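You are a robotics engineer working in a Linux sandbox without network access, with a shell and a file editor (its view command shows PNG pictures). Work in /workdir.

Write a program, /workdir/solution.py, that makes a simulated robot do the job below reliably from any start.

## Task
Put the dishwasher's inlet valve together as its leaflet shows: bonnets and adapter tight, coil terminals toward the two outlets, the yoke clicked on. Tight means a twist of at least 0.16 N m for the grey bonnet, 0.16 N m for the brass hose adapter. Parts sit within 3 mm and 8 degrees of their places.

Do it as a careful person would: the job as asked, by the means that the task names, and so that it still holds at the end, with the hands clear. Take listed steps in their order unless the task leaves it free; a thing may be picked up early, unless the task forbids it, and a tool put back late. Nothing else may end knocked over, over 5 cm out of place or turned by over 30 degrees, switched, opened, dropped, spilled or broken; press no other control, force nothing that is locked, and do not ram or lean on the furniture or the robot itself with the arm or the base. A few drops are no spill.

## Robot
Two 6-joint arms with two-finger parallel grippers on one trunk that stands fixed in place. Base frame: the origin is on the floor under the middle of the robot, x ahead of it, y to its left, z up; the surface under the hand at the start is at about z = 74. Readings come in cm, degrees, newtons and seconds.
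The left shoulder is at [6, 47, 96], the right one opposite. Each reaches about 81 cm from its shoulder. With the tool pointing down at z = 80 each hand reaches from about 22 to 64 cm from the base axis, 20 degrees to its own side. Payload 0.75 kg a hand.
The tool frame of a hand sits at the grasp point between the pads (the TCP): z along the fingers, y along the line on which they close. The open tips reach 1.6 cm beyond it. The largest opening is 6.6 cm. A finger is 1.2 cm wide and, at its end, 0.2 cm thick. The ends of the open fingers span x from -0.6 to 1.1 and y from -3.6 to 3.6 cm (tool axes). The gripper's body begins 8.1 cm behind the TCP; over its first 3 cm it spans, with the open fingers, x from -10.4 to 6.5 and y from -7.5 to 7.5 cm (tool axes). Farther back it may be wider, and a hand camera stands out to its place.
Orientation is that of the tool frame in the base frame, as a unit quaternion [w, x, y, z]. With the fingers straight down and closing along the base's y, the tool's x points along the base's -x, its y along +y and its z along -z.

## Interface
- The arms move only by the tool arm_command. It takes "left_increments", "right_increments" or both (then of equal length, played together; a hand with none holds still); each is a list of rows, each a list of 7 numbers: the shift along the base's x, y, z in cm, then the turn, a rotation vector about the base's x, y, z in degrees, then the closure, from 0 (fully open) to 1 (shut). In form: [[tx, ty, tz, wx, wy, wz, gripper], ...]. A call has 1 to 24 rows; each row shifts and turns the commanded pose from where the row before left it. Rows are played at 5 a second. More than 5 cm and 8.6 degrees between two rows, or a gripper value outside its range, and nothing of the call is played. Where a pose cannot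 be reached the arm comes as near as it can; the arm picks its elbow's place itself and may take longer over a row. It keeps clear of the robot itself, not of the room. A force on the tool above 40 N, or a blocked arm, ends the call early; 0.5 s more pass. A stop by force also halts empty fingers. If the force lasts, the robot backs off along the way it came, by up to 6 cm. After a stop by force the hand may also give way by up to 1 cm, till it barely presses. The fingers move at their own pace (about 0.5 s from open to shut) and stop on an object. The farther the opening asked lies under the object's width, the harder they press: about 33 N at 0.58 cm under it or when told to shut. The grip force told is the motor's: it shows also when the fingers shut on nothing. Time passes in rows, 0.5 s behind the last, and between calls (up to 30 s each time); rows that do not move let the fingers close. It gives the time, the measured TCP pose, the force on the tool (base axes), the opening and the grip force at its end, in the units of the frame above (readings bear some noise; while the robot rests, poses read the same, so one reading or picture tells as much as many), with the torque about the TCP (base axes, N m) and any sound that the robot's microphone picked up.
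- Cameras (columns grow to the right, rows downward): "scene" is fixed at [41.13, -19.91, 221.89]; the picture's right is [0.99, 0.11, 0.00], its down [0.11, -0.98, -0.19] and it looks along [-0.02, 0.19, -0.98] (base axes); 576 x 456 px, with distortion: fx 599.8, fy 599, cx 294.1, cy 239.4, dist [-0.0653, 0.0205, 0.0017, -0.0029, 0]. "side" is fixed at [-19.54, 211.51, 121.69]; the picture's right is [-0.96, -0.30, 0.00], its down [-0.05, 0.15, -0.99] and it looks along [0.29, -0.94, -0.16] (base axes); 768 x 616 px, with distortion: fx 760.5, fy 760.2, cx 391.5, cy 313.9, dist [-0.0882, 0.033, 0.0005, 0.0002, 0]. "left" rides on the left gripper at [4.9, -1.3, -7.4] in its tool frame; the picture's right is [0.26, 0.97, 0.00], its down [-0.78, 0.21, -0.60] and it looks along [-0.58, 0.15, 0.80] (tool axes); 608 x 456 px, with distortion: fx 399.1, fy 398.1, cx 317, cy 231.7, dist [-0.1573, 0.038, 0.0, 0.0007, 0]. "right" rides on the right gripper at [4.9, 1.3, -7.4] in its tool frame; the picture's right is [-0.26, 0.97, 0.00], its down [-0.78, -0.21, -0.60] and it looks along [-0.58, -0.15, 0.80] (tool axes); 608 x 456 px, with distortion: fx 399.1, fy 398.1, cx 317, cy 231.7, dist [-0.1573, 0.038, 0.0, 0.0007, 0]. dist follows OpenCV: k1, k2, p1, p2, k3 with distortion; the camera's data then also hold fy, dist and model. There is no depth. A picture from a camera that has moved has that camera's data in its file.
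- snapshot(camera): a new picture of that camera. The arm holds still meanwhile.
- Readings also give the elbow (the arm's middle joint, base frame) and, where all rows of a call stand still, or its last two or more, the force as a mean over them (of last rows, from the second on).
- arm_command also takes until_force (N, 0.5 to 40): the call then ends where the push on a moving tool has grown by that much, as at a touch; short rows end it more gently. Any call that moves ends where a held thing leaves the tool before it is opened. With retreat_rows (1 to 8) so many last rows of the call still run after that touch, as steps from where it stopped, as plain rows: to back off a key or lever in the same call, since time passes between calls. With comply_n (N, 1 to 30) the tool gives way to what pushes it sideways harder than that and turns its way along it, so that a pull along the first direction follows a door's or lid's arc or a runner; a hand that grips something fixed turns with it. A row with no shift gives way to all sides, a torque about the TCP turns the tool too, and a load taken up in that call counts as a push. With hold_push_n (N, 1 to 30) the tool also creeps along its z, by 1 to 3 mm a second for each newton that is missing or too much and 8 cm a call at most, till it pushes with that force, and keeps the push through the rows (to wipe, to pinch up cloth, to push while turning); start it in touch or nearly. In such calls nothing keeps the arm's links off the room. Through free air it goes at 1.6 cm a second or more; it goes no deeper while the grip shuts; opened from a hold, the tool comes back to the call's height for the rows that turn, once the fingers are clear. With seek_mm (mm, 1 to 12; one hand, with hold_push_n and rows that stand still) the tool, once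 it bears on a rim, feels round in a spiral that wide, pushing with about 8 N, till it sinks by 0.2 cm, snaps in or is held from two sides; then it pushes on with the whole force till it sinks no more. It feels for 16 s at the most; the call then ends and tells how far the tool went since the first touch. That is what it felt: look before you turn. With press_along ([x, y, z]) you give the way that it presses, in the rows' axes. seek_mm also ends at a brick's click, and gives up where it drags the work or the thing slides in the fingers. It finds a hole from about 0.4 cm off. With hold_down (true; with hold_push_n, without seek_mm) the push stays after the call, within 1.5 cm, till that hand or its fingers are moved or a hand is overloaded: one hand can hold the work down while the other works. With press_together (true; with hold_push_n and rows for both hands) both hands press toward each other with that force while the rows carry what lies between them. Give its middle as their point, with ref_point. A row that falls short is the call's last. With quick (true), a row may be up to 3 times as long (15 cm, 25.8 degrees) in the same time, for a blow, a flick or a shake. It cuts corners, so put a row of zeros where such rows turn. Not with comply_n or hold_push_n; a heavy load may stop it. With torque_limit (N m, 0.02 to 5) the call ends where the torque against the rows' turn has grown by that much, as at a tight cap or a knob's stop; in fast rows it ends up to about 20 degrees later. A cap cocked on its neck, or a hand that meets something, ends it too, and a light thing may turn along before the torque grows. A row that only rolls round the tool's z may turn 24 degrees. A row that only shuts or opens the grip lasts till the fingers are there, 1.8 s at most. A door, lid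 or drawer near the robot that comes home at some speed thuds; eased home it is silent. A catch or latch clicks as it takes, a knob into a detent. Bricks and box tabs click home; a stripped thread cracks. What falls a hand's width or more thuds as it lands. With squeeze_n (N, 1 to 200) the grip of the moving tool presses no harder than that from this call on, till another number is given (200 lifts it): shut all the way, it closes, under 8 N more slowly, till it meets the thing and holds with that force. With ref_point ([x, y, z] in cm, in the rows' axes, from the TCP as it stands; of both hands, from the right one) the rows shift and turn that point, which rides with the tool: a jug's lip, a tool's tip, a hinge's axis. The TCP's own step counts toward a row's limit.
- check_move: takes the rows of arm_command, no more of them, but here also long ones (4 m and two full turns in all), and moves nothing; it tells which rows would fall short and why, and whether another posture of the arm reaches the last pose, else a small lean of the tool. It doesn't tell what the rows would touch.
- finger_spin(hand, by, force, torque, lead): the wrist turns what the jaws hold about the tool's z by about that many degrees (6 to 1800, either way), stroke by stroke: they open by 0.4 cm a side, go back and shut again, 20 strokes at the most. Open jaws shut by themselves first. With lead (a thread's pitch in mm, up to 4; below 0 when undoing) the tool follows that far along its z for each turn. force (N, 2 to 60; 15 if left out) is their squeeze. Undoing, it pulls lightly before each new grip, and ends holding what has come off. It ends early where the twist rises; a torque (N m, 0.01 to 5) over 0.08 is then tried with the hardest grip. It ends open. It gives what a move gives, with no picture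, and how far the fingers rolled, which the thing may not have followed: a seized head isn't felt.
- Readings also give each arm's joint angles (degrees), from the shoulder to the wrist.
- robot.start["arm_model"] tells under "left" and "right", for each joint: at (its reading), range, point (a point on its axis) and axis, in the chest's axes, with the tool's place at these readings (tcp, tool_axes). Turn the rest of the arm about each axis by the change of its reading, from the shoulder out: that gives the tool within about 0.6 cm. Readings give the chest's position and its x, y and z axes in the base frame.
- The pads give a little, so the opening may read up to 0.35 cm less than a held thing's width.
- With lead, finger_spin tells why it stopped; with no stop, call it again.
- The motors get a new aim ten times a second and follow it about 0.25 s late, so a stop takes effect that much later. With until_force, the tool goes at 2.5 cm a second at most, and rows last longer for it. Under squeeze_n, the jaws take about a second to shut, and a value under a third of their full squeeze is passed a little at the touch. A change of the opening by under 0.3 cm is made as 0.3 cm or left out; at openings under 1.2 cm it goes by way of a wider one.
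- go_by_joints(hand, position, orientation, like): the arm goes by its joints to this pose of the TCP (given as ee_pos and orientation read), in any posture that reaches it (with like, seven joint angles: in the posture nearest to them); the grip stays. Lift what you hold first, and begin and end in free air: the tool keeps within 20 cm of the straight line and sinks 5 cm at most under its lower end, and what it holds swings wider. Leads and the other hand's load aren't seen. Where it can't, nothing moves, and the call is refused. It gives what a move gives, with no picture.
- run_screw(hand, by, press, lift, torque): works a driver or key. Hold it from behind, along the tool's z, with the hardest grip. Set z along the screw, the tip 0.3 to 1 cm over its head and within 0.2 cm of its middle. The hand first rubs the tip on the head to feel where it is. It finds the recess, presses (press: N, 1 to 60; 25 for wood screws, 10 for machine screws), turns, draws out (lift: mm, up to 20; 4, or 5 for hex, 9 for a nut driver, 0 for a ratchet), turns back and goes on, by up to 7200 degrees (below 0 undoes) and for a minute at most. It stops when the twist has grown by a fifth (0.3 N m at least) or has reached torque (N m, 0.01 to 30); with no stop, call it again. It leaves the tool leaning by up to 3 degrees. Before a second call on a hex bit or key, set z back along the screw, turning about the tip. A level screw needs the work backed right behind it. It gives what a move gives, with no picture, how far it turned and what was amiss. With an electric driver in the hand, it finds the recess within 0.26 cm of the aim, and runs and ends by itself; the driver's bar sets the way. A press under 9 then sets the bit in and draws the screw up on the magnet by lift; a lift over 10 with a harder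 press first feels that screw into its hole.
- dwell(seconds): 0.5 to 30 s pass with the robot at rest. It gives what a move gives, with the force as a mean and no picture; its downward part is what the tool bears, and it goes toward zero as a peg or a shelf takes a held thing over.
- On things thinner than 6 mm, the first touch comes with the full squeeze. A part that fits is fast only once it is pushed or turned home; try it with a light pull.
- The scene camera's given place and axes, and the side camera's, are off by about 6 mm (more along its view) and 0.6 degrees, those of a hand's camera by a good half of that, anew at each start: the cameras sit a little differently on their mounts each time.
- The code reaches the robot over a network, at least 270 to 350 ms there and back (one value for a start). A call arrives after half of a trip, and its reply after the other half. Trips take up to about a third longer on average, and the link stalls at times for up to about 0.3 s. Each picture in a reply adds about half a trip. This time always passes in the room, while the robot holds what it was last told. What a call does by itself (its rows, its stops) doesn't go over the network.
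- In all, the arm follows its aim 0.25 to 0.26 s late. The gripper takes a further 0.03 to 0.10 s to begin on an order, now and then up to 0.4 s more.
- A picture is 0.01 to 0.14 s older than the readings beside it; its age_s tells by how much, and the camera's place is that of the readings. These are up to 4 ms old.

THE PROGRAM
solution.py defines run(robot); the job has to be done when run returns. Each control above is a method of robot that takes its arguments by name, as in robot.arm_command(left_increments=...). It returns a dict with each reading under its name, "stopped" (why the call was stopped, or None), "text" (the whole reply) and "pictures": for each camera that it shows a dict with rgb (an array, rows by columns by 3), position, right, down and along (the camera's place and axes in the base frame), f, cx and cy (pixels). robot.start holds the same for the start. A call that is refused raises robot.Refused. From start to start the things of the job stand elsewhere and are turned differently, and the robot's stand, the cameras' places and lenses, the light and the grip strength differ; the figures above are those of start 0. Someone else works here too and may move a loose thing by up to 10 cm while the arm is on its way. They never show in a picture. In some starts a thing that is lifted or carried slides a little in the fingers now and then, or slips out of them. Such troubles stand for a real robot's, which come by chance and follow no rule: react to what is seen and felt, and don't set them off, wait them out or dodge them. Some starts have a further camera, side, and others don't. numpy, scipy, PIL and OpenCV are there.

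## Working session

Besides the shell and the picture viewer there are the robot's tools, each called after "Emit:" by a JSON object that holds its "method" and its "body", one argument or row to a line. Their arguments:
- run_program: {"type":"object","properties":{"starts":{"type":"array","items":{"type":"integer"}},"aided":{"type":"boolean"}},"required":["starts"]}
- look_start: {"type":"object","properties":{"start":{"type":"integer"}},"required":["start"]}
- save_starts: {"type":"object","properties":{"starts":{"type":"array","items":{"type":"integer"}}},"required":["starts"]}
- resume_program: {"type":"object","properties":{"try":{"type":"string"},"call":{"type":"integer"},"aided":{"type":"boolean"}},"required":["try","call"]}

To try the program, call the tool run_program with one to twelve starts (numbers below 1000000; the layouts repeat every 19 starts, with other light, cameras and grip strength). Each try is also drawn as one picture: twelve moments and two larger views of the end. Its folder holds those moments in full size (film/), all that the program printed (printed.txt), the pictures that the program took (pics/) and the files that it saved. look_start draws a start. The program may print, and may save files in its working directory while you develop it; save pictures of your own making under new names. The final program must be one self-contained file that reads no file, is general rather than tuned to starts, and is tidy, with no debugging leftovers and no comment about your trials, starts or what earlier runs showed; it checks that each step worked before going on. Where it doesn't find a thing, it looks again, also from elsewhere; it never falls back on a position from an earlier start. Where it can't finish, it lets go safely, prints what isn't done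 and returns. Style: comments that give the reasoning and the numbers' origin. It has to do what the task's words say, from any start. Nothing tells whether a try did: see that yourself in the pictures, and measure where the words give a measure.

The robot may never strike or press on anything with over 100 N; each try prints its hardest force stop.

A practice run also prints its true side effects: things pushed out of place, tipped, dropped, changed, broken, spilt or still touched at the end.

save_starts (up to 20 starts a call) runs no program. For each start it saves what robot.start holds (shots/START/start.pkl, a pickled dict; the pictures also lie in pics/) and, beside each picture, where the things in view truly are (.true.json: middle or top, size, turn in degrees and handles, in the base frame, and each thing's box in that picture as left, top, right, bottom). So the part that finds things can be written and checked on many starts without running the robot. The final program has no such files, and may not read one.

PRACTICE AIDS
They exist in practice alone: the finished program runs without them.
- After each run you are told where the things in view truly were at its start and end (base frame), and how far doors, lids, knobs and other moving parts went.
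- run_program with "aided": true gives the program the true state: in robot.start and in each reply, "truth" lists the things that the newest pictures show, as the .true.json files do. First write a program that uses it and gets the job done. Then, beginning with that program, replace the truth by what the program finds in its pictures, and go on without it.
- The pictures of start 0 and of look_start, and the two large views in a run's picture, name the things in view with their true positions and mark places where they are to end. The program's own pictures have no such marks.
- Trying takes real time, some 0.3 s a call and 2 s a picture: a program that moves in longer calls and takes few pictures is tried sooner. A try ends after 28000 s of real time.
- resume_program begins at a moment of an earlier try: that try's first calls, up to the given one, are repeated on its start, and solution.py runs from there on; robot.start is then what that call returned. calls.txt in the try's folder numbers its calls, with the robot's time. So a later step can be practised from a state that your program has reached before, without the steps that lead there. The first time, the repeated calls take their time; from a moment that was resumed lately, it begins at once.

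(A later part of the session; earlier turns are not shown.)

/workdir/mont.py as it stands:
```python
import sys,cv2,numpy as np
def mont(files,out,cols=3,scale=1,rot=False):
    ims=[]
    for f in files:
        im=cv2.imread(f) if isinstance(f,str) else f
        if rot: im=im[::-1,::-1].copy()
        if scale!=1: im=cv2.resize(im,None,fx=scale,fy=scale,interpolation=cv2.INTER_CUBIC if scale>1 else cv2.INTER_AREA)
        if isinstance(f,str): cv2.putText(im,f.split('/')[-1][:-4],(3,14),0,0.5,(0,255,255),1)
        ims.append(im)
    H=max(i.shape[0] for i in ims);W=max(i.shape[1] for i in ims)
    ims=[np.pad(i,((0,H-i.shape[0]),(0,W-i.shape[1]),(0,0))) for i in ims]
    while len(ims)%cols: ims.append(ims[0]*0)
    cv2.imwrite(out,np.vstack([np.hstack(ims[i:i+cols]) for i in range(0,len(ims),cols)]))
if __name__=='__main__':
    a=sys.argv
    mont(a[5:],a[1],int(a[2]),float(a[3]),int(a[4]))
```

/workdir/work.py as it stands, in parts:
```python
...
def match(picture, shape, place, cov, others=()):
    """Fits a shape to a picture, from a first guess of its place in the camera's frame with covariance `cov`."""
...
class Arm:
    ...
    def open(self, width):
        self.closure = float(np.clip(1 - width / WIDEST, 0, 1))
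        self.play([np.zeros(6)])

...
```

```bash
cd /workdir; sed -n '/^class Picture/,$p' src/b_vision.py; ls runs/039_start27/*.png
```

```text
class Picture:
    """A camera picture with its lens."""

    def __init__(self, data):
        self.rgb = np.ascontiguousarray(data["rgb"])
        self.height, self.width = self.rgb.shape[:2]
        self.focal = np.array([data["f"], data.get("fy", data["f"])])
        self.centre = np.array([data["cx"], data["cy"]])
        self.dist = np.array(data.get("dist", np.zeros(5)), float)
        self.given = pose(data["position"], Rotation.from_matrix(
            np.c_[data["right"], data["down"], data["along"]]).as_matrix())

    @functools.lru_cache(maxsize=5)  # many pictures are kept, but few are worked on at a time
    def gradients(self):
        """Gradients to the right and downward in three planes, as multiples of the picture's grain."""
        # Brightness and two colour differences; shadows leave no edge in the latter, so they count more.
        mix = np.array([[0.33, 0.34, 0.33], [0.8, -0.8, 0.0], [0.4, 0.4, -0.8]], np.float32)
        planes = cv2.GaussianBlur(cv2.transform(self.rgb.astype(np.float32), mix), (0, 0), 0.7)
        planes[..., 1:] = cv2.GaussianBlur(planes[..., 1:], (0, 0), 0.7)
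        du, dv = (cv2.Scharr(planes, -1, k, 1 - k, scale=1 / 32) for k in (1, 0))
        # Most of a picture is plain, so the median gradient measures the grain.
        grain = float(np.median(np.linalg.norm(du[::3, ::3], axis=2))) + 0.15
        return du / grain, dv / grain

    def project(self, points):
        """Pixels of points given in the camera's frame."""
        points = np.asarray(points, float)
        xy = np.clip(points[..., :2] / np.maximum(points[..., 2:], 0.1), -1.5, 1.5)
        x, y = xy[..., 0], xy[..., 1]
        k1, k2, p1, p2, k3 = self.dist
        r2 = x * x + y * y
        scale = 1 + r2 * (k1 + r2 * (k2 + r2 * k3))
        return self.centre + self.focal * np.stack([x * scale + 2 * p1 * x * y + p2 * (r2 + 2 * x * x),
                                                    y * scale + 2 * p2 * x * y + p1 * (r2 + 2 * y * y)], -1)

    def rays(self, pixels):
        pixels = np.asarray(pixels, float)
        rays = np.concatenate([(pixels - self.centre) / self.focal, np.ones(pixels.shape[:-1] + (1,))], -1)
        for _ in range(10):
            rays[..., :2] += (pixels - self.project(rays)) / self.focal
        return rays

    def inside(self, pixels, margin=3):
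        return np.all((pixels > margin) & (pixels < (self.width - 1 - margin, self.height - 1 - margin)), -1)

    @staticmethod
    def sample(image, pixels):
        return cv2.remap(image, pixels.astype(np.float32), None, cv2.INTER_LINEAR, borderMode=cv2.BORDER_REPLICATE)

    def strength(self, pixels, normals):
        """How strong an edge with the given normal is at each pixel (one row of pixels to a normal)."""
        along = normals[:, None, ::-1] * (1, -1)
        du, dv = (sum(self.sample(g, pixels + k * along) for k in (-1.2, 0, 1.2)) / 3 for g in self.gradients())
        nu, nv = normals[:, None, :1], normals[:, None, 1:]
        across, askew = np.sum((du * nu + dv * nv) ** 2, 2), np.sum((du * nv - dv * nu) ** 2, 2)
        return np.sqrt(np.maximum(across - 2 * askew, 0))

    def nearest_edges(self, pixels, normals, reach):
        """For each pixel the offset along its normal to the likeliest edge, and that edge's quality (0 to 1)."""
        pitch = 0.5 if reach < 5 else 1.0
        offsets = np.arange(-reach - pitch, reach + 1.5 * pitch, pitch)
        s = self.strength(pixels[:, None] + offsets[:, None] * normals[:, None], normals)
        before, here, after = s[:, :-2], s[:, 1:-1], s[:, 2:]
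        merit = ((here > before) & (here >= after)) * np.sqrt(np.clip(here - 2, 0, 30))
        merit *= np.exp(-(offsets[1:-1] / reach) ** 2)
        rows, best = np.arange(len(s)), merit.argmax(1)
        before, here, after = before[rows, best], here[rows, best], after[rows, best]
        fine = (after - before) / np.maximum(4 * here - 2 * before - 2 * after, 1e-6)
        return offsets[best + 1] + pitch * fine.clip(-1, 1), (merit[rows, best] > 0) * np.clip((here - 2) / 4, 0, 1)

    @functools.lru_cache(maxsize=8)
    def edge_maps(self):
        """For each of eight normal directions, how near to a clear edge of that direction each pixel is (0 to 255)."""
        du, dv = self.gradients()
        uu, uv, vv = (np.sum(a * b, 2) for a, b in ((du, du), (du, dv), (dv, dv)))
        maps = []
        for angle in np.arange(8) * 22.5:
            c, s, _ = toward(angle)
            across = np.float32(c * c) * uu + np.float32(2 * c * s) * uv + np.float32(s * s) * vv
            level = np.sqrt(np.maximum(across - 5 * (uu + vv - across), 0))
            level = cv2.dilate(np.clip(level / 4 - 0.5, 0, 1), np.ones((3, 3)))
            maps.append((255 * cv2.GaussianBlur(level, (0, 0), 1.0)).astype(np.uint8))
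        return np.array(maps)

    def any_edge(self):
        return self.edge_maps().max(0)

    def best_shifts(self, pixels, normals, weights, reach, stride=1):
        """The mean match of an outline for each shift of up to `reach` strides (rows, columns).

        With longer strides, the edges are thickened to suit.
        """
        pixels, span = np.round(pixels).astype(int), 2 * reach * stride + 1
        low, size = pixels.min(0), np.ptp(pixels, axis=0) + span
        crop = np.c_[np.eye(2), reach * stride - low]
        maps = [cv2.dilate(cv2.warpAffine(m, crop, tuple(size), flags=cv2.INTER_NEAREST), np.ones((2 * stride - 1,) * 2))
                for m in self.edge_maps()]
        bins = np.round(np.arctan2(normals[:, 1], normals[:, 0]) * 8 / np.pi).astype(int) % 8
        total = np.zeros((2 * reach + 1,) * 2, np.float32)
        for (u, v), k, weight in zip(pixels - low, bins, weights):
            total += np.float32(weight) * maps[k][v:v + span:stride, u:u + span:stride]
        return total / (255 * weights.sum())

    def painted(self, colour):
        """Which pixels have a colour, given as ranges of hue, saturation and brightness (that of the table is 1)."""
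        hsv = cv2.cvtColor(cv2.blur(self.rgb, (3, 3)).astype(np.float32), cv2.COLOR_RGB2HSV)
        hsv[..., 0] = (hsv[..., 0] + 30) % 360 - 30
        hsv[..., 2] /= np.median(hsv[:self.height // 2:4, ::4, 2])
        return cv2.inRange(hsv, *np.transpose(colour).astype(float)) > 0

    def outline(self, shape, place, others=()):
        """The visible edge points of a shape at `place` in the camera's frame.

        `others` lists (shape, place) of what may stand in front. Returns the points' indices, the points
        in the shape's frame, their pixels, their normals in the picture and their weights.
        """
        eye = inv(place)[:3, 3]
        points, tangents, weights = shape.edges(eye)
        seen = apply(place, points)
        pixels = self.project(seen)
        keep = np.flatnonzero(self.inside(pixels) & (seen[:, 2] > 1) & (weights > 0))
        for other, other_place in [(shape, place), *others]:
            if len(keep):
                back = inv(other_place)
                keep = keep[~other.hides(back[:3, 3], apply(back, seen[keep]))]
        along = self.project(seen[keep] + 0.01 * tangents[keep] @ place[:3, :3].T) - pixels[keep]
        normals = along[:, ::-1] * (1, -1) / (np.linalg.norm(along, axis=1, keepdims=True) + 1e-9)
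        return keep, points[keep], pixels[keep], normals, weights[keep]

    def slopes(self, place, points, normals):
        """Pixels moved along the normals for each cm and degree that the shape moves in its own frame."""
        seen = apply(place, points)
        base = self.project(seen)
        by_shift = np.stack([np.sum((self.project(seen + 0.01 * axis) - base) * normals, 1) * 100
                             for axis in place[:3, :3].T], 1)
        return np.c_[by_shift, np.radians(np.cross(points, by_shift))]


def robust(residuals, scale):
    """Tukey's weights."""
    return np.clip(1 - (residuals / scale) ** 2, 0, 1) ** 2


def rough_match(picture, shape, place, cov, others):
    """The likeliest change of a place that is too vague for the nearest edges to be the right ones.

    The outline is slid about as a whole, for a few values of what else changes it most (as a rule its turn).
    """
    _, points, _, normals, _ = picture.outline(shape, place, others)
    middle = np.tile(points.mean(0), (2, 1))
    gain, slopes = picture.slopes(place, middle, np.eye(2)), picture.slopes(place, points, normals)
    scatter = gain @ cov @ gain.T + np.eye(2)
    by_shift = cov @ gain.T @ inv(scatter)
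    remaining = cov - by_shift @ gain @ cov
    root = np.linalg.cholesky(remaining + 1e-8 * np.eye(6))
    _, sizes, modes = np.linalg.svd(slopes @ root, full_matrices=False)
    mode, count = root @ modes[0], min(int(1.2 * sizes[0] / np.sqrt(len(points))), 20)
    reach = int(min(3 * np.sqrt(scatter.diagonal().max()) + 2, 90))
    shifts = np.stack(np.meshgrid(*[np.arange(-reach, reach + 1)] * 2), -1)
    unlikely = np.sum(shifts @ inv(scatter) * shifts, 2)
    best = (-np.inf, np.zeros(6), np.zeros(2))
    for sigmas in np.arange(-count, count + 1) * 2.5 / (count + 0.5):
        _, _, pixels, normals, weights = picture.outline(shape, place @ step(sigmas * mode), others)
        if len(pixels) < 8:
            continue
        merit = picture.best_shifts(pixels, normals, weights, reach) - 0.006 * (unlikely + sigmas ** 2)
        if merit.max() > best[0]:
            best = (merit.max(), sigmas * mode, shifts.reshape(-1, 2)[merit.argmax()])
    _, change, moved = best
    aim = picture.project(apply(place @ step(change), middle[0])) + moved
    for _ in range(3):
        change = change + by_shift @ (aim - picture.project(apply(place @ step(change), middle[0])))
    return change


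def reading_noise(place):
    """Covariance that the unsteadiness of a camera's read pose (0.15 mm, 0.04 degrees) gives to a place seen."""
    carry = adjoint(inv(place))
    return carry @ np.diag(np.square([0.015] * 3 + [0.04] * 3)) @ carry.T


# place: in the camera's frame. support: the share of the visible outline that lies on edges.
# in_view: the visible share of the outline. points: how many of its points that is.
Match = collections.namedtuple("Match", "place information support in_view points")


def match(picture, shape, place, cov, others=()):
    """Fits a shape to a picture, from a first guess of its place in the camera's frame with covariance `cov`."""
    eye = inv(place)[:3, 3]
    points, _, weights = shape.edges(eye)
    free = min(weights[~shape.hides(eye, points)].sum(), 150)  # of a large thing, a part is as good as all
    _, points, pixels, normals, weights = picture.outline(shape, place, others)
    if len(points) < 8:
        return Match(place, np.zeros((6, 6)), 0.0, 0.0, 0.0)
    slopes = picture.slopes(place, points, normals)
    doubt = np.sqrt(np.sum(slopes @ cov * slopes, 1))
    change = rough_match(picture, shape, place, cov, others) if doubt.max() > 2 else np.zeros(6)
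    for reach in [r for r in (8, 6, 4.5, 3.5) if r < doubt.max()] + [2.5, 2, 2]:
        here = place @ step(change)
        _, points, pixels, normals, weights = picture.outline(shape, here, others)
        if len(points) < 8:
            return Match(place, np.zeros((6, 6)), 0.0, 0.0, 0.0)
        offsets, quality = picture.nearest_edges(pixels, normals, reach)
        slopes = picture.slopes(here, points, normals)
        wanted = offsets + slopes @ change
        for scale in (1.5, 1.0, 0.7, 0.6):
            # An edge is good to a third of the reach, or 0.7 pixels in the last rounds.
            trust = weights * quality * robust(wanted - slopes @ change, scale * reach) / (reach / 3) ** 2
            information = slopes.T @ (slopes * trust[:, None])
            change = cov @ np.linalg.solve(np.eye(6) + information @ cov, slopes.T @ (trust * wanted))
    support = np.sum(weights * quality * robust(wanted - slopes @ change, 2.0)) / weights.sum()
    # Errors of the model and of shading are shared by neighbouring points: count them as 20 at the most.
    information *= min(1.0, 20 / max(support * weights.sum(), 1))
    information = np.linalg.solve(np.eye(6) + information @ reading_noise(place), information)
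    return Match(place @ step(change), information, support, weights.sum() / max(free, 1e-6), weights.sum())
runs/039_start27/film.png
runs/039_start27/jump_1082_yoke.png
runs/039_start27/jump_1103_yoke.png
runs/039_start27/jump_598_plunger.png
runs/039_start27/jump_603_plunger.png
runs/039_start27/jump_616_plunger.png
runs/039_start27/jump_618_plunger.png
runs/039_start27/miss_1107_yoke.png
runs/039_start27/miss_1111_yoke.png
runs/039_start27/miss_1113_yoke.png
runs/039_start27/miss_613_plunger.png
```

```bash
cd /workdir; python3 - <<'E'
import re,glob,numpy as np,collections
S=collections.defaultdict(list)
for f in sorted(glob.glob('runs/03[69]_*/log.txt')):
    cur=None
    for l in open(f):
        if ' inserted ' in l: cur=[]
        if 'to grip' in l or 'to insert' in l: cur=None
        m=re.match(r'  \[(\d+)\] (.*?) (True|False|None) (.*?) d ',l)
        if m and cur is not None and m[2]!='valve body': cur.append(max(re.findall(r's(\d.\d\d)',m[4])[:1])+('' if m[3]=='True' else m[3][0]))
        m=re.match(r'== .* done (.*?) \[',l)
        if m and cur is not None: S[m[1]].append('/'.join(c[2:] for c in cur)); cur=None
for k,v in S.items(): print(k,*sorted(v))
E
grep -n -A22 "^  \[603\] plunger" runs/039_start27/log.txt | cut -c1-140
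```

```text
restrictor 00N 00N/91/64 75 76 76 77 79 86 86 87 87 88 88 88 90 91 91 92 92 92 93 93 94 94
strainer 83 84 85 85 85 87 87 88 89 90 90 91 91 91 91 91 92 92 93 94 94 95 96 98
diaphragm 74 74 75 75 77 78 78 79 79 80 80 81 81 81 81 82 82 82 83 83 83 83 83 84 84 84 84 84 84 84 84 84 85 85 85 85 85 85 85 85 86 86 86 87 88 89
plunger 24F/32/30 47/63/71 50 51 52 61 61 63 64 64 65 66 66 66 66 67 67 67 67 67 68 68 69 69 69 69 70 71 71 71 71 71 72 73 73 74 74 75 75 75 76 76 76 78 80 84
blue coil 62 67 67 68 69 69 70 71 71 73 73 74 74 74 75 76 76 76 78 78 78
orange coil 66 68 69 71 74 74 74 74 75 75 75 75 76 77 77 77 78 79 79 79
yoke 69 71 73 74 77 78 80
358:  [603] plunger True s0.57v0.94 s0.57v0.94 s0.57v0.95 d [ 2.5 -1.6  1.1] err[ 0.6  4.1 -9.1] tilt 4/7
359-  [605] aimed [-0.1 -0.5  0.2]
360-  [606] valve body True s0.75v1.35 d [-0. -0. -0.] err[-5.   6.1 -0.1] tilt 0/0
361-  [606] plunger True s0.63v0.94 d [-0.5  0.6  0.5] err[-0.8  4.6 -8. ] tilt 2/3
362-  [608] aimed [ 0.3 -0.4  1. ]
363-  [609] valve body True s0.76v1.41 d [-0. -0. -0.] err[-5.   6.1 -0.1] tilt 0/0
364-  [609] plunger True s0.60v0.94 s0.60v0.94 s0.61v0.95 d [-0.1  0.1 -0. ] err[-1.4  4.2 -8.9] tilt 0/1
365-  [610] down 1.3 [-0.  -0.1 -0.1] F [ 1.3 -1.1  1.5]
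366- [610] inserted [ 3.04 -0.03  3.64] true [2.66 0.06 6.5 ] t1 y-33 body[36.6, 7.3] 2.0
367-  [613] valve body True s0.76v1.50 d [-0. -0.  0.] err[-5.   6.1 -0.1] tilt 0/0
368-  [613] plunger False s0.24v0.94 s0.29v0.99 d [0. 0. 0.] err[54.6  9.8 -0.2] tilt 0/0
369-!! [613] Setback: the plunger isn't where it should be.
370- [613] to relocate plunger [39.16  6.68 79.58]
371-  [616] valve body True s0.82v1.99 d [0. 0. 0.] err[-5.   6.1 -0.1] tilt 0/0
372-  [616] plunger True s0.32v0.92 s0.33v0.97 d [-1.   0.5 -3.2] err[53.6 10.4 -3.4] tilt 3/0
373-  [618] valve body True s0.83v2.54 d [ 0. -0. -0.] err[-5.   6.1 -0.1] tilt 0/0
374-  [618] plunger True s0.30v0.96 s0.37v0.97 d [-0.5 -1.   3. ] err[53.1  9.3 -0.3] tilt 5/0
375- [618] relocated plunger lost=False [39.02  6.63 79.57] err[53.1  9.3 -0.3] tilt 5/0
376-== [618] t=1946 done plunger [2.98 0.06 3.59] true [-2.95 -0.15  5.6 ] t0 y38 body[36.6, 7.3] 2.0
377- [618] to grip bonnet left at [50.3  27.81 75.76] tilt 32 pitch 75
378-  [622] bonnet True s0.75v0.97 d [0.1 0.3 0.1] err[-5.3  7.3  0.5] tilt 107/107
379-  [626] aimed [ 0.1 -0.9 -0.2]
380-  [627] bonnet True s0.63v1.01 d [-0.   0.1 -0. ] err[-5.4  7.4  0.5] tilt 107/107
```

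```bash
cd /workdir; rm -f v/a.png; python3 mont.py v/a.png 2 1 0 runs/039_start27/jump_598_plunger.png runs/039_start27/miss_613_plunger.png runs/039_start27/jump_616_plunger.png runs/039_start27/jump_618_plunger.png; ls v/a.png
```

```text
v/a.png
```

View /workdir/v/a.png

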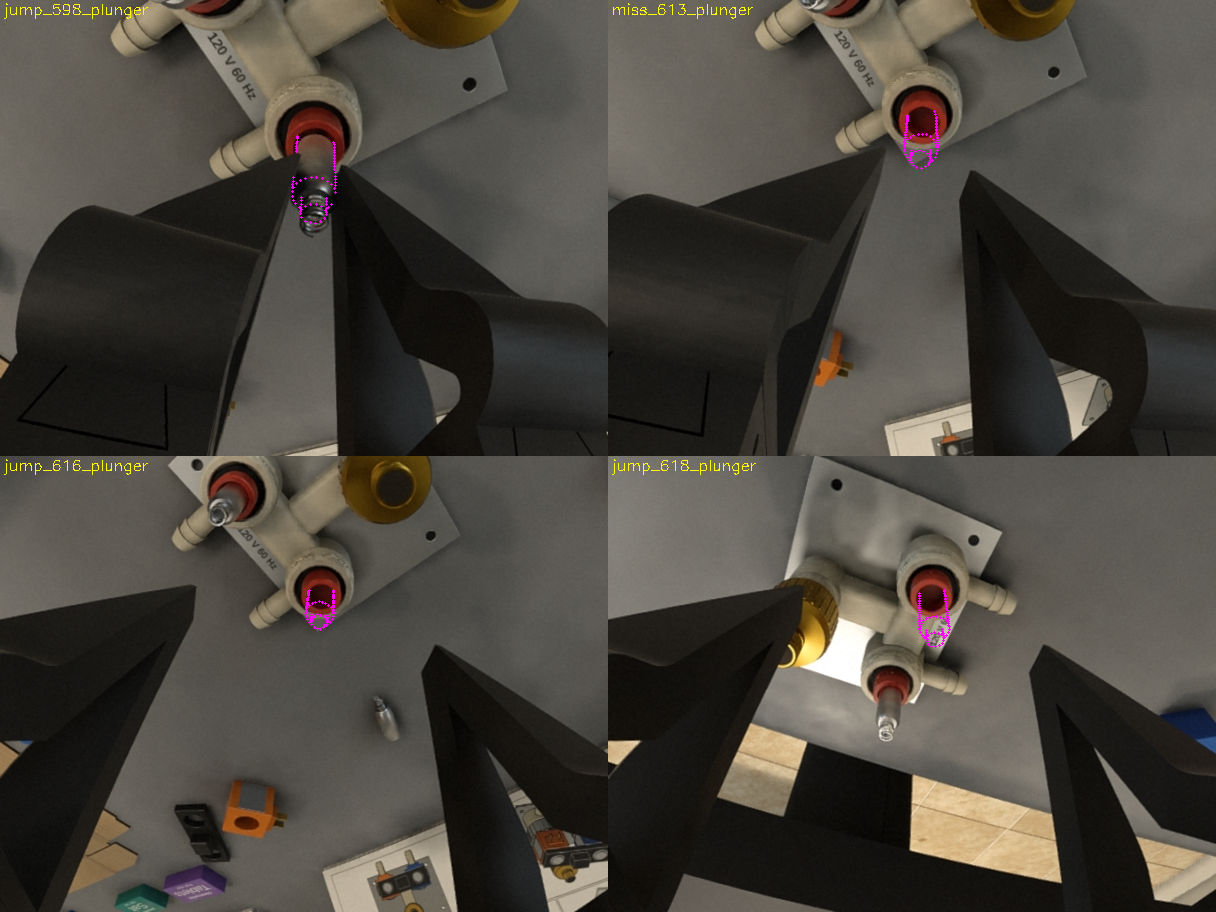

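```bash
cd /workdir; awk '/\[1041\] yoke/{p=1} p' runs/039_start27/log.txt | grep -v -E "aimed|valve body True" | cut -c1-170 | head -70
```

```text
  [1041] yoke True s0.78v0.98 d [ 0.   0.  -2.7] err[-4.6  6.2  0.3] tilt 0/1
  [1047] yoke True s0.81v0.97 d [ 0.  -0.  -0.1] err[-4.   5.9  0.6] tilt 0/1
!! [1049] Setback: the yoke slipped out of the fingers.
 [1050] to relocate yoke [37.11  5.57 85.25]
  [1055] yoke True s0.38v1.02 s0.43v0.91 d [-0.5  0.6 -2.2] err[-4.2 30.2 -3.3] tilt 5/40
  [1057] yoke True s0.66v0.62 d [ 0.4  2.8 -5. ] err[-3.9 32.9 -8.4] tilt 2/40
 [1057] relocated yoke lost=False [36.71  6.49 81.81] err[-3.9 32.9 -8.4] tilt 2/40
 [1057] to grip yoke left at [36.71  6.49 81.81] tilt 2 pitch 0
  [1060] yoke True s0.68v0.47 d [ 0.7  0.  -1.3] err[-3.2 32.9 -9.7] tilt 2/40
  [1063] yoke True s0.54v0.48 s0.57v0.48 d [ 0.3  0.1 -0.6] err[ -2.8  33.  -10.3] tilt 2/40
  [1064] down 1.2 [ 2.5 -3.1  7.8] F [ 1.  -1.5  9.3]
!! [1064] Setback: the fingers didn't get down to the yoke.
 [1065] to grip yoke left at [36.82  6.5  81.62] tilt 2 pitch 0
  [1068] yoke True s0.58v0.32 s0.57v0.78 d [-0.3 -1.9 -0.1] err[-2.2 33.1 -9.4] tilt 2/35
  [1071] yoke None s0.37v0.32 s0.39v0.24 d [0. 0. 0.] err[-2.1 33.  -9.4] tilt 2/35
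  [1072] down 1.2 [ 1.5 -1.8  7.6] F [-0.8  0.5  9.8]
!! [1072] Setback: the fingers didn't get down to the yoke.
 [1073] to grip yoke left at [36.79  6.3  81.62] tilt 2 pitch 0
  [1077] yoke None s0.31v0.32 s0.35v0.30 d [0. 0. 0.] err[-2.2 34.  -9.3] tilt 2/34
  [1082] yoke True s0.61v0.40 s0.65v0.41 d [ 1.2  0.7 -4.6] err[ -1.   34.8 -14. ] tilt 2/34
  [1084] yoke True s0.57v0.39 s0.63v0.40 d [0.2 0.1 0.1] err[ -0.8  35.  -14. ] tilt 2/34
  [1085] down 2.0 [-0.8  0.5 -0.8] F [0.4 1.9 2. ]
  [1086] shut 0.0
!! [1086] Setback: the fingers didn't close squarely on the yoke.
 [1088] to grip yoke left at [36.93  6.4  81.15] tilt 2 pitch 0
  [1092] yoke True s0.45v0.30 s0.29v0.28 d [-0.7  0.7 -1. ] err[ 12.8 108.2  61. ] tilt 2/0
  [1095] yoke None s0.30v0.25 s0.29v0.18 d [0. 0. 0.] err[ 12.8 108.2  61. ] tilt 2/0
  [1096] down 2.0 [ 0.7  0.2 -0.6] F [ 0.9 -1.6  3.2]
  [1097] shut 0.0
!! [1097] Setback: the fingers didn't close squarely on the yoke.
 [1099] to grip yoke left at [36.68  6.72 81.05] tilt 2 pitch 0
  [1103] yoke True s0.25v0.25 s0.41v0.72 d [ 2.7 -1.5  7.5] err[ 15.5 106.7  68.5] tilt 4/0
  [1107] yoke False s0.36v0.78 s0.32v0.79 d [0. 0. 0.] err[ 15.5 106.7  68.5] tilt 4/0
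!! [1107] Setback: the yoke isn't where it should be.
 [1108] to relocate yoke [36.95  6.57 81.8 ]
  [1111] yoke False s0.33v0.46 s0.37v0.75 d [0. 0. 0.] err[ 15.5 106.7  68.5] tilt 4/0
  [1113] yoke False s0.31v0.73 s0.34v1.30 d [0. 0. 0.] err[ 15.5 106.7  68.5] tilt 4/0
 [1123] find yoke True [34.98 -3.42 74.96] err[-4.2  6.8  0.1] tilt 0/0
 [1123] relocated yoke lost=False [34.98 -3.42 74.96] err[-4.2  6.8  0.1] tilt 0/0
 [1123] to grip yoke left at [34.98 -3.42 74.96] tilt 0 pitch 0
  [1129] yoke True s0.79v1.19 d [ 0.2 -0.4 -0. ] err[-4.   6.4  0. ] tilt 0/0
  [1133] yoke True s0.81v1.19 d [0. 0. 0.] err[-4.   6.5  0.1] tilt 0/0
  [1134] down 2.0 [-0.3  0.3 -1.6] F [ 2.2 -4.3  2.1]
  [1135] shut 1.72
 [1135] gripped yoke left tilt 0 pitch 0 w 1.72/1.94 at [35.33 -3.43 76.45] q [-60.  64.  41.  -1.  73. -60.]
  [1137] yoke True s0.78v0.96 d [ 0.3 -0.1 -0. ] err[-3.9  5.9 -0.2] tilt 1/0
 [1137] to insert
  [1139] yoke True s0.80v0.96 d [ 0. -0. -0.] err[-4.2  5.7 -0.2] tilt 0/1
  [1145] yoke True s0.76v0.96 d [-0. -0.  0.] err[-4.   6.1  0.7] tilt 0/0
  [1146] down 1.5 [-0.4  0.8  0.8] F [-0.1 -0.6  4.2]
 [1146] inserted [-0.05  0.07  7.78] true [-0.06  0.04  8.8 ] t0 y0 body[37.1, 7.1] -6.0
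  [1147] roll -0  z 84.14 F [-2.3  0.8 12.4] T 0.04 w 1.69 [([37.1, 7.1, 76.5], -6.0), ([37.0, 5.7, 82.7], -6.0)]
  [1148] roll -0  z 84.10 F [-2.8  3.6 22.2] T 0.05 w 1.72 [([37.3, 6.9, 76.5], -6.0), ([37.1, 5.6, 82.6], -6.0)]
  [1152] yoke True s0.77v1.21 d [ 0.4 -0.3  0.4] err[-3.6  6.2  0.3] tilt 1/0
== [1152] t=3570 done yoke [ 0.01 -0.01  7.64] true [-0.06  0.04  8.6 ] t0 y0 body[37.3, 7.2] -6.0
!! [1153] The valve is put together.
```

```bash
cd /workdir; grep -h -B7 -A3 "valve body isn't" runs/039_*/log.txt | cut -c1-210 | head -48
```

```text
  [590] roll 8  z 82.56 F [-3.2  2.4 17. ] T 0.21 w 1.75 [([45.1, 17.4, 76.5], -98.0), ([42.6, 14.1, 80.4], 161.0)]
  [591] roll 8  z 82.52 F [-5.2  4.7 16. ] T 0.26 w 1.74 [([45.2, 17.3, 76.5], -98.0), ([42.6, 14.1, 80.4], 153.0)]
  [592] roll 8  z 82.53 F [-3.4  2.6 15.1] T 0.18 w 1.74 [([45.7, 16.8, 76.5], -102.0), ([42.8, 13.9, 80.4], 145.0)]
  [593] roll 83  z 82.37 F [ 4.7  1.4 16.5] T 0.22 w 1.72 [([46.1, 16.2, 76.5], -106.0), ([43.6, 14.3, 80.4], 63.0)]
  [594] roll 82  z 82.42 F [ 3.8  1.3 15.2] T 0.10 w 1.72 [([45.9, 16.1, 76.5], -108.0), ([43.9, 14.1, 80.4], -20.0)]
  [595] roll 30  z 82.46 F [ 6.6 -2.7 17.9] T 0.14 w 1.72 [([45.7, 16.1, 76.5], -109.0), ([43.7, 13.8, 80.5], -52.0)]
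  [599] valve body False s0.19v0.83 s0.18v0.81 d [0. 0. 0.] err[-11.5  22.6   0.4] tilt 0/0
!! [599] Setback: the valve body isn't where it should be.
 [599] to relocate valve body [44.64 18.36 76.69]
 [605] find valve body True [46.1  16.51 76.65] err[3.  4.1 0. ] tilt 0/0
 [605] relocated valve body lost=False [46.1  16.51 76.65] err[3.  4.1 0. ] tilt 0/0
--
  [614] roll 7  z 82.05 F [-3.2  3.5 10.9] T 0.15 w 1.75 [([40.9, 12.0, 76.5], -92.0), ([39.4, 8.4, 80.4], -139.0)]
  [615] roll 64 STOP z 80.47 F [-0.6  1.2  1.5] T -0.06 w 1.72 [([43.0, 10.7, 76.5], -103.0), ([39.9, 7.9, 79.9], 171.0)]
  [616] roll 7  z 80.46 F [-6.6  8.  16.1] T 0.23 w 1.72 [([44.0, 9.6, 76.5], -109.0), ([40.5, 7.1, 79.8], 164.0)]
  [617] roll 8  z 80.43 F [-2.5  4.4 14.7] T 0.28 w 1.72 [([44.2, 9.2, 76.5], -112.0), ([40.6, 7.0, 79.8], 156.0)]
  [618] roll 8  z 80.43 F [-3.7  3.6 16.4] T 0.27 w 1.72 [([44.5, 8.9, 76.5], -115.0), ([40.7, 7.0, 79.8], 148.0)]
  [619] roll 8  z 80.42 F [-2.2  2.7 17. ] T 0.35 w 1.72 [([44.6, 8.7, 76.5], -117.0), ([40.8, 7.0, 79.8], 140.0)]
  [623] valve body False s0.14v0.86 s0.14v0.88 d [0. 0. 0.] err[-42.5  30.6  -0. ] tilt 0/0
!! [623] Setback: the valve body isn't where it should be.
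 [623] to relocate valve body [40.34 11.76 76.65]
 [628] find valve body True [44.42  8.2  76.65] err[-1.7 -5.1  0. ] tilt 0/0
 [628] relocated valve body lost=False [44.42  8.2  76.65] err[-1.7 -5.1  0. ] tilt 0/0
--
 [676] gripped bonnet left tilt 0 pitch 0 w 1.75/1.91 at [36.8   8.64 80.24] q [ -51.   38.   83.    1.   58. -158.]
  [677] roll 77 STOP z 80.25 F [ 0.2 -0.3  1. ] T -0.07 w 1.75 [([39.1, 11.6, 76.5], -104.0), ([36.9, 9.1, 79.6], 134.0)]
  [678] roll 7  z 80.27 F [-4.6  3.4 17.1] T 0.20 w 1.75 [([39.5, 11.2, 76.5], -105.0), ([37.3, 8.7, 79.6], 130.0)]
  [679] roll 84  z 80.33 F [-3.2  1.7 15.5] T 0.25 w 1.72 [([40.0, 10.6, 76.5], -111.0), ([37.5, 8.5, 79.6], 49.0)]
  [680] roll 83  z 80.30 F [-0.6 -0.8 15.8] T 0.27 w 1.72 [([40.3, 10.3, 76.5], -114.0), ([37.6, 8.3, 79.6], -34.0)]
  [681] roll 63  z 80.31 F [-2.9  1.3 15.9] T 0.27 w 1.72 [([40.5, 10.1, 76.5], -116.0), ([37.7, 8.2, 79.6], -98.0)]
  [685] valve body False s0.15v0.79 s0.16v1.19 d [0. 0. 0.] err[-17.3   9.5  -0. ] tilt 0/0
!! [685] Setback: the valve body isn't where it should be.
 [685] to relocate valve body [38.87 11.15 76.65]
 [691] find valve body True [40.34  9.74 76.65] err[-2.6 -4.6 -0. ] tilt 0/0
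 [691] relocated valve body lost=False [40.34  9.74 76.65] err[-2.6 -4.6 -0. ] tilt 0/0
--
  [712] roll 8  z 80.39 F [-2.   0.9 16.8] T 0.32 w 1.75 [([42.7, 7.0, 76.5], -136.0), ([39.2, 6.1, 79.7], -15.0)]
  [713] roll 8  z 80.37 F [-1.6  1.2 16.7] T 0.36 w 1.75 [([42.7, 7.0, 76.5], -136.0), ([39.2, 6.1, 79.7], -23.0)]
  [714] roll 8  z 80.38 F [-3.   2.2 16.2] T 0.29 w 1.75 [([42.7, 7.0, 76.5], -136.0), ([39.2, 6.1, 79.7], -32.0)]
  [715] roll 8  z 80.35 F [ 0.2 -0.6 15.9] T 0.25 w 1.75 [([42.7, 7.0, 76.5], -136.0), ([39.3, 6.1, 79.6], -41.0)]
  [716] roll 8  z 80.31 F [-0.1 -0.7 17. ] T 0.29 w 1.75 [([42.7, 7.0, 76.5], -136.0), ([39.4, 6.0, 79.6], -50.0)]
  [717] roll 8  z 80.25 F [-2.1  2.4 15.1] T 0.23 w 1.75 [([42.7, 7.0, 76.5], -136.0), ([39.5, 6.0, 79.5], -59.0)]
  [721] valve body False s0.14v1.33 s0.12v1.09 d [0. 0. 0.] err[-23.6  24.2  -0. ] tilt 0/0
!! [721] Setback: the valve body isn't where it should be.
 [721] to relocate valve body [40.34  9.72 76.65]
 [727] find valve body True [42.52  6.79 76.65] err[-1.8 -5.1  0. ] tilt 0/0
 [727] relocated valve body lost=False [42.52  6.79 76.65] err[-1.8 -5.1  0. ] tilt 0/0
```

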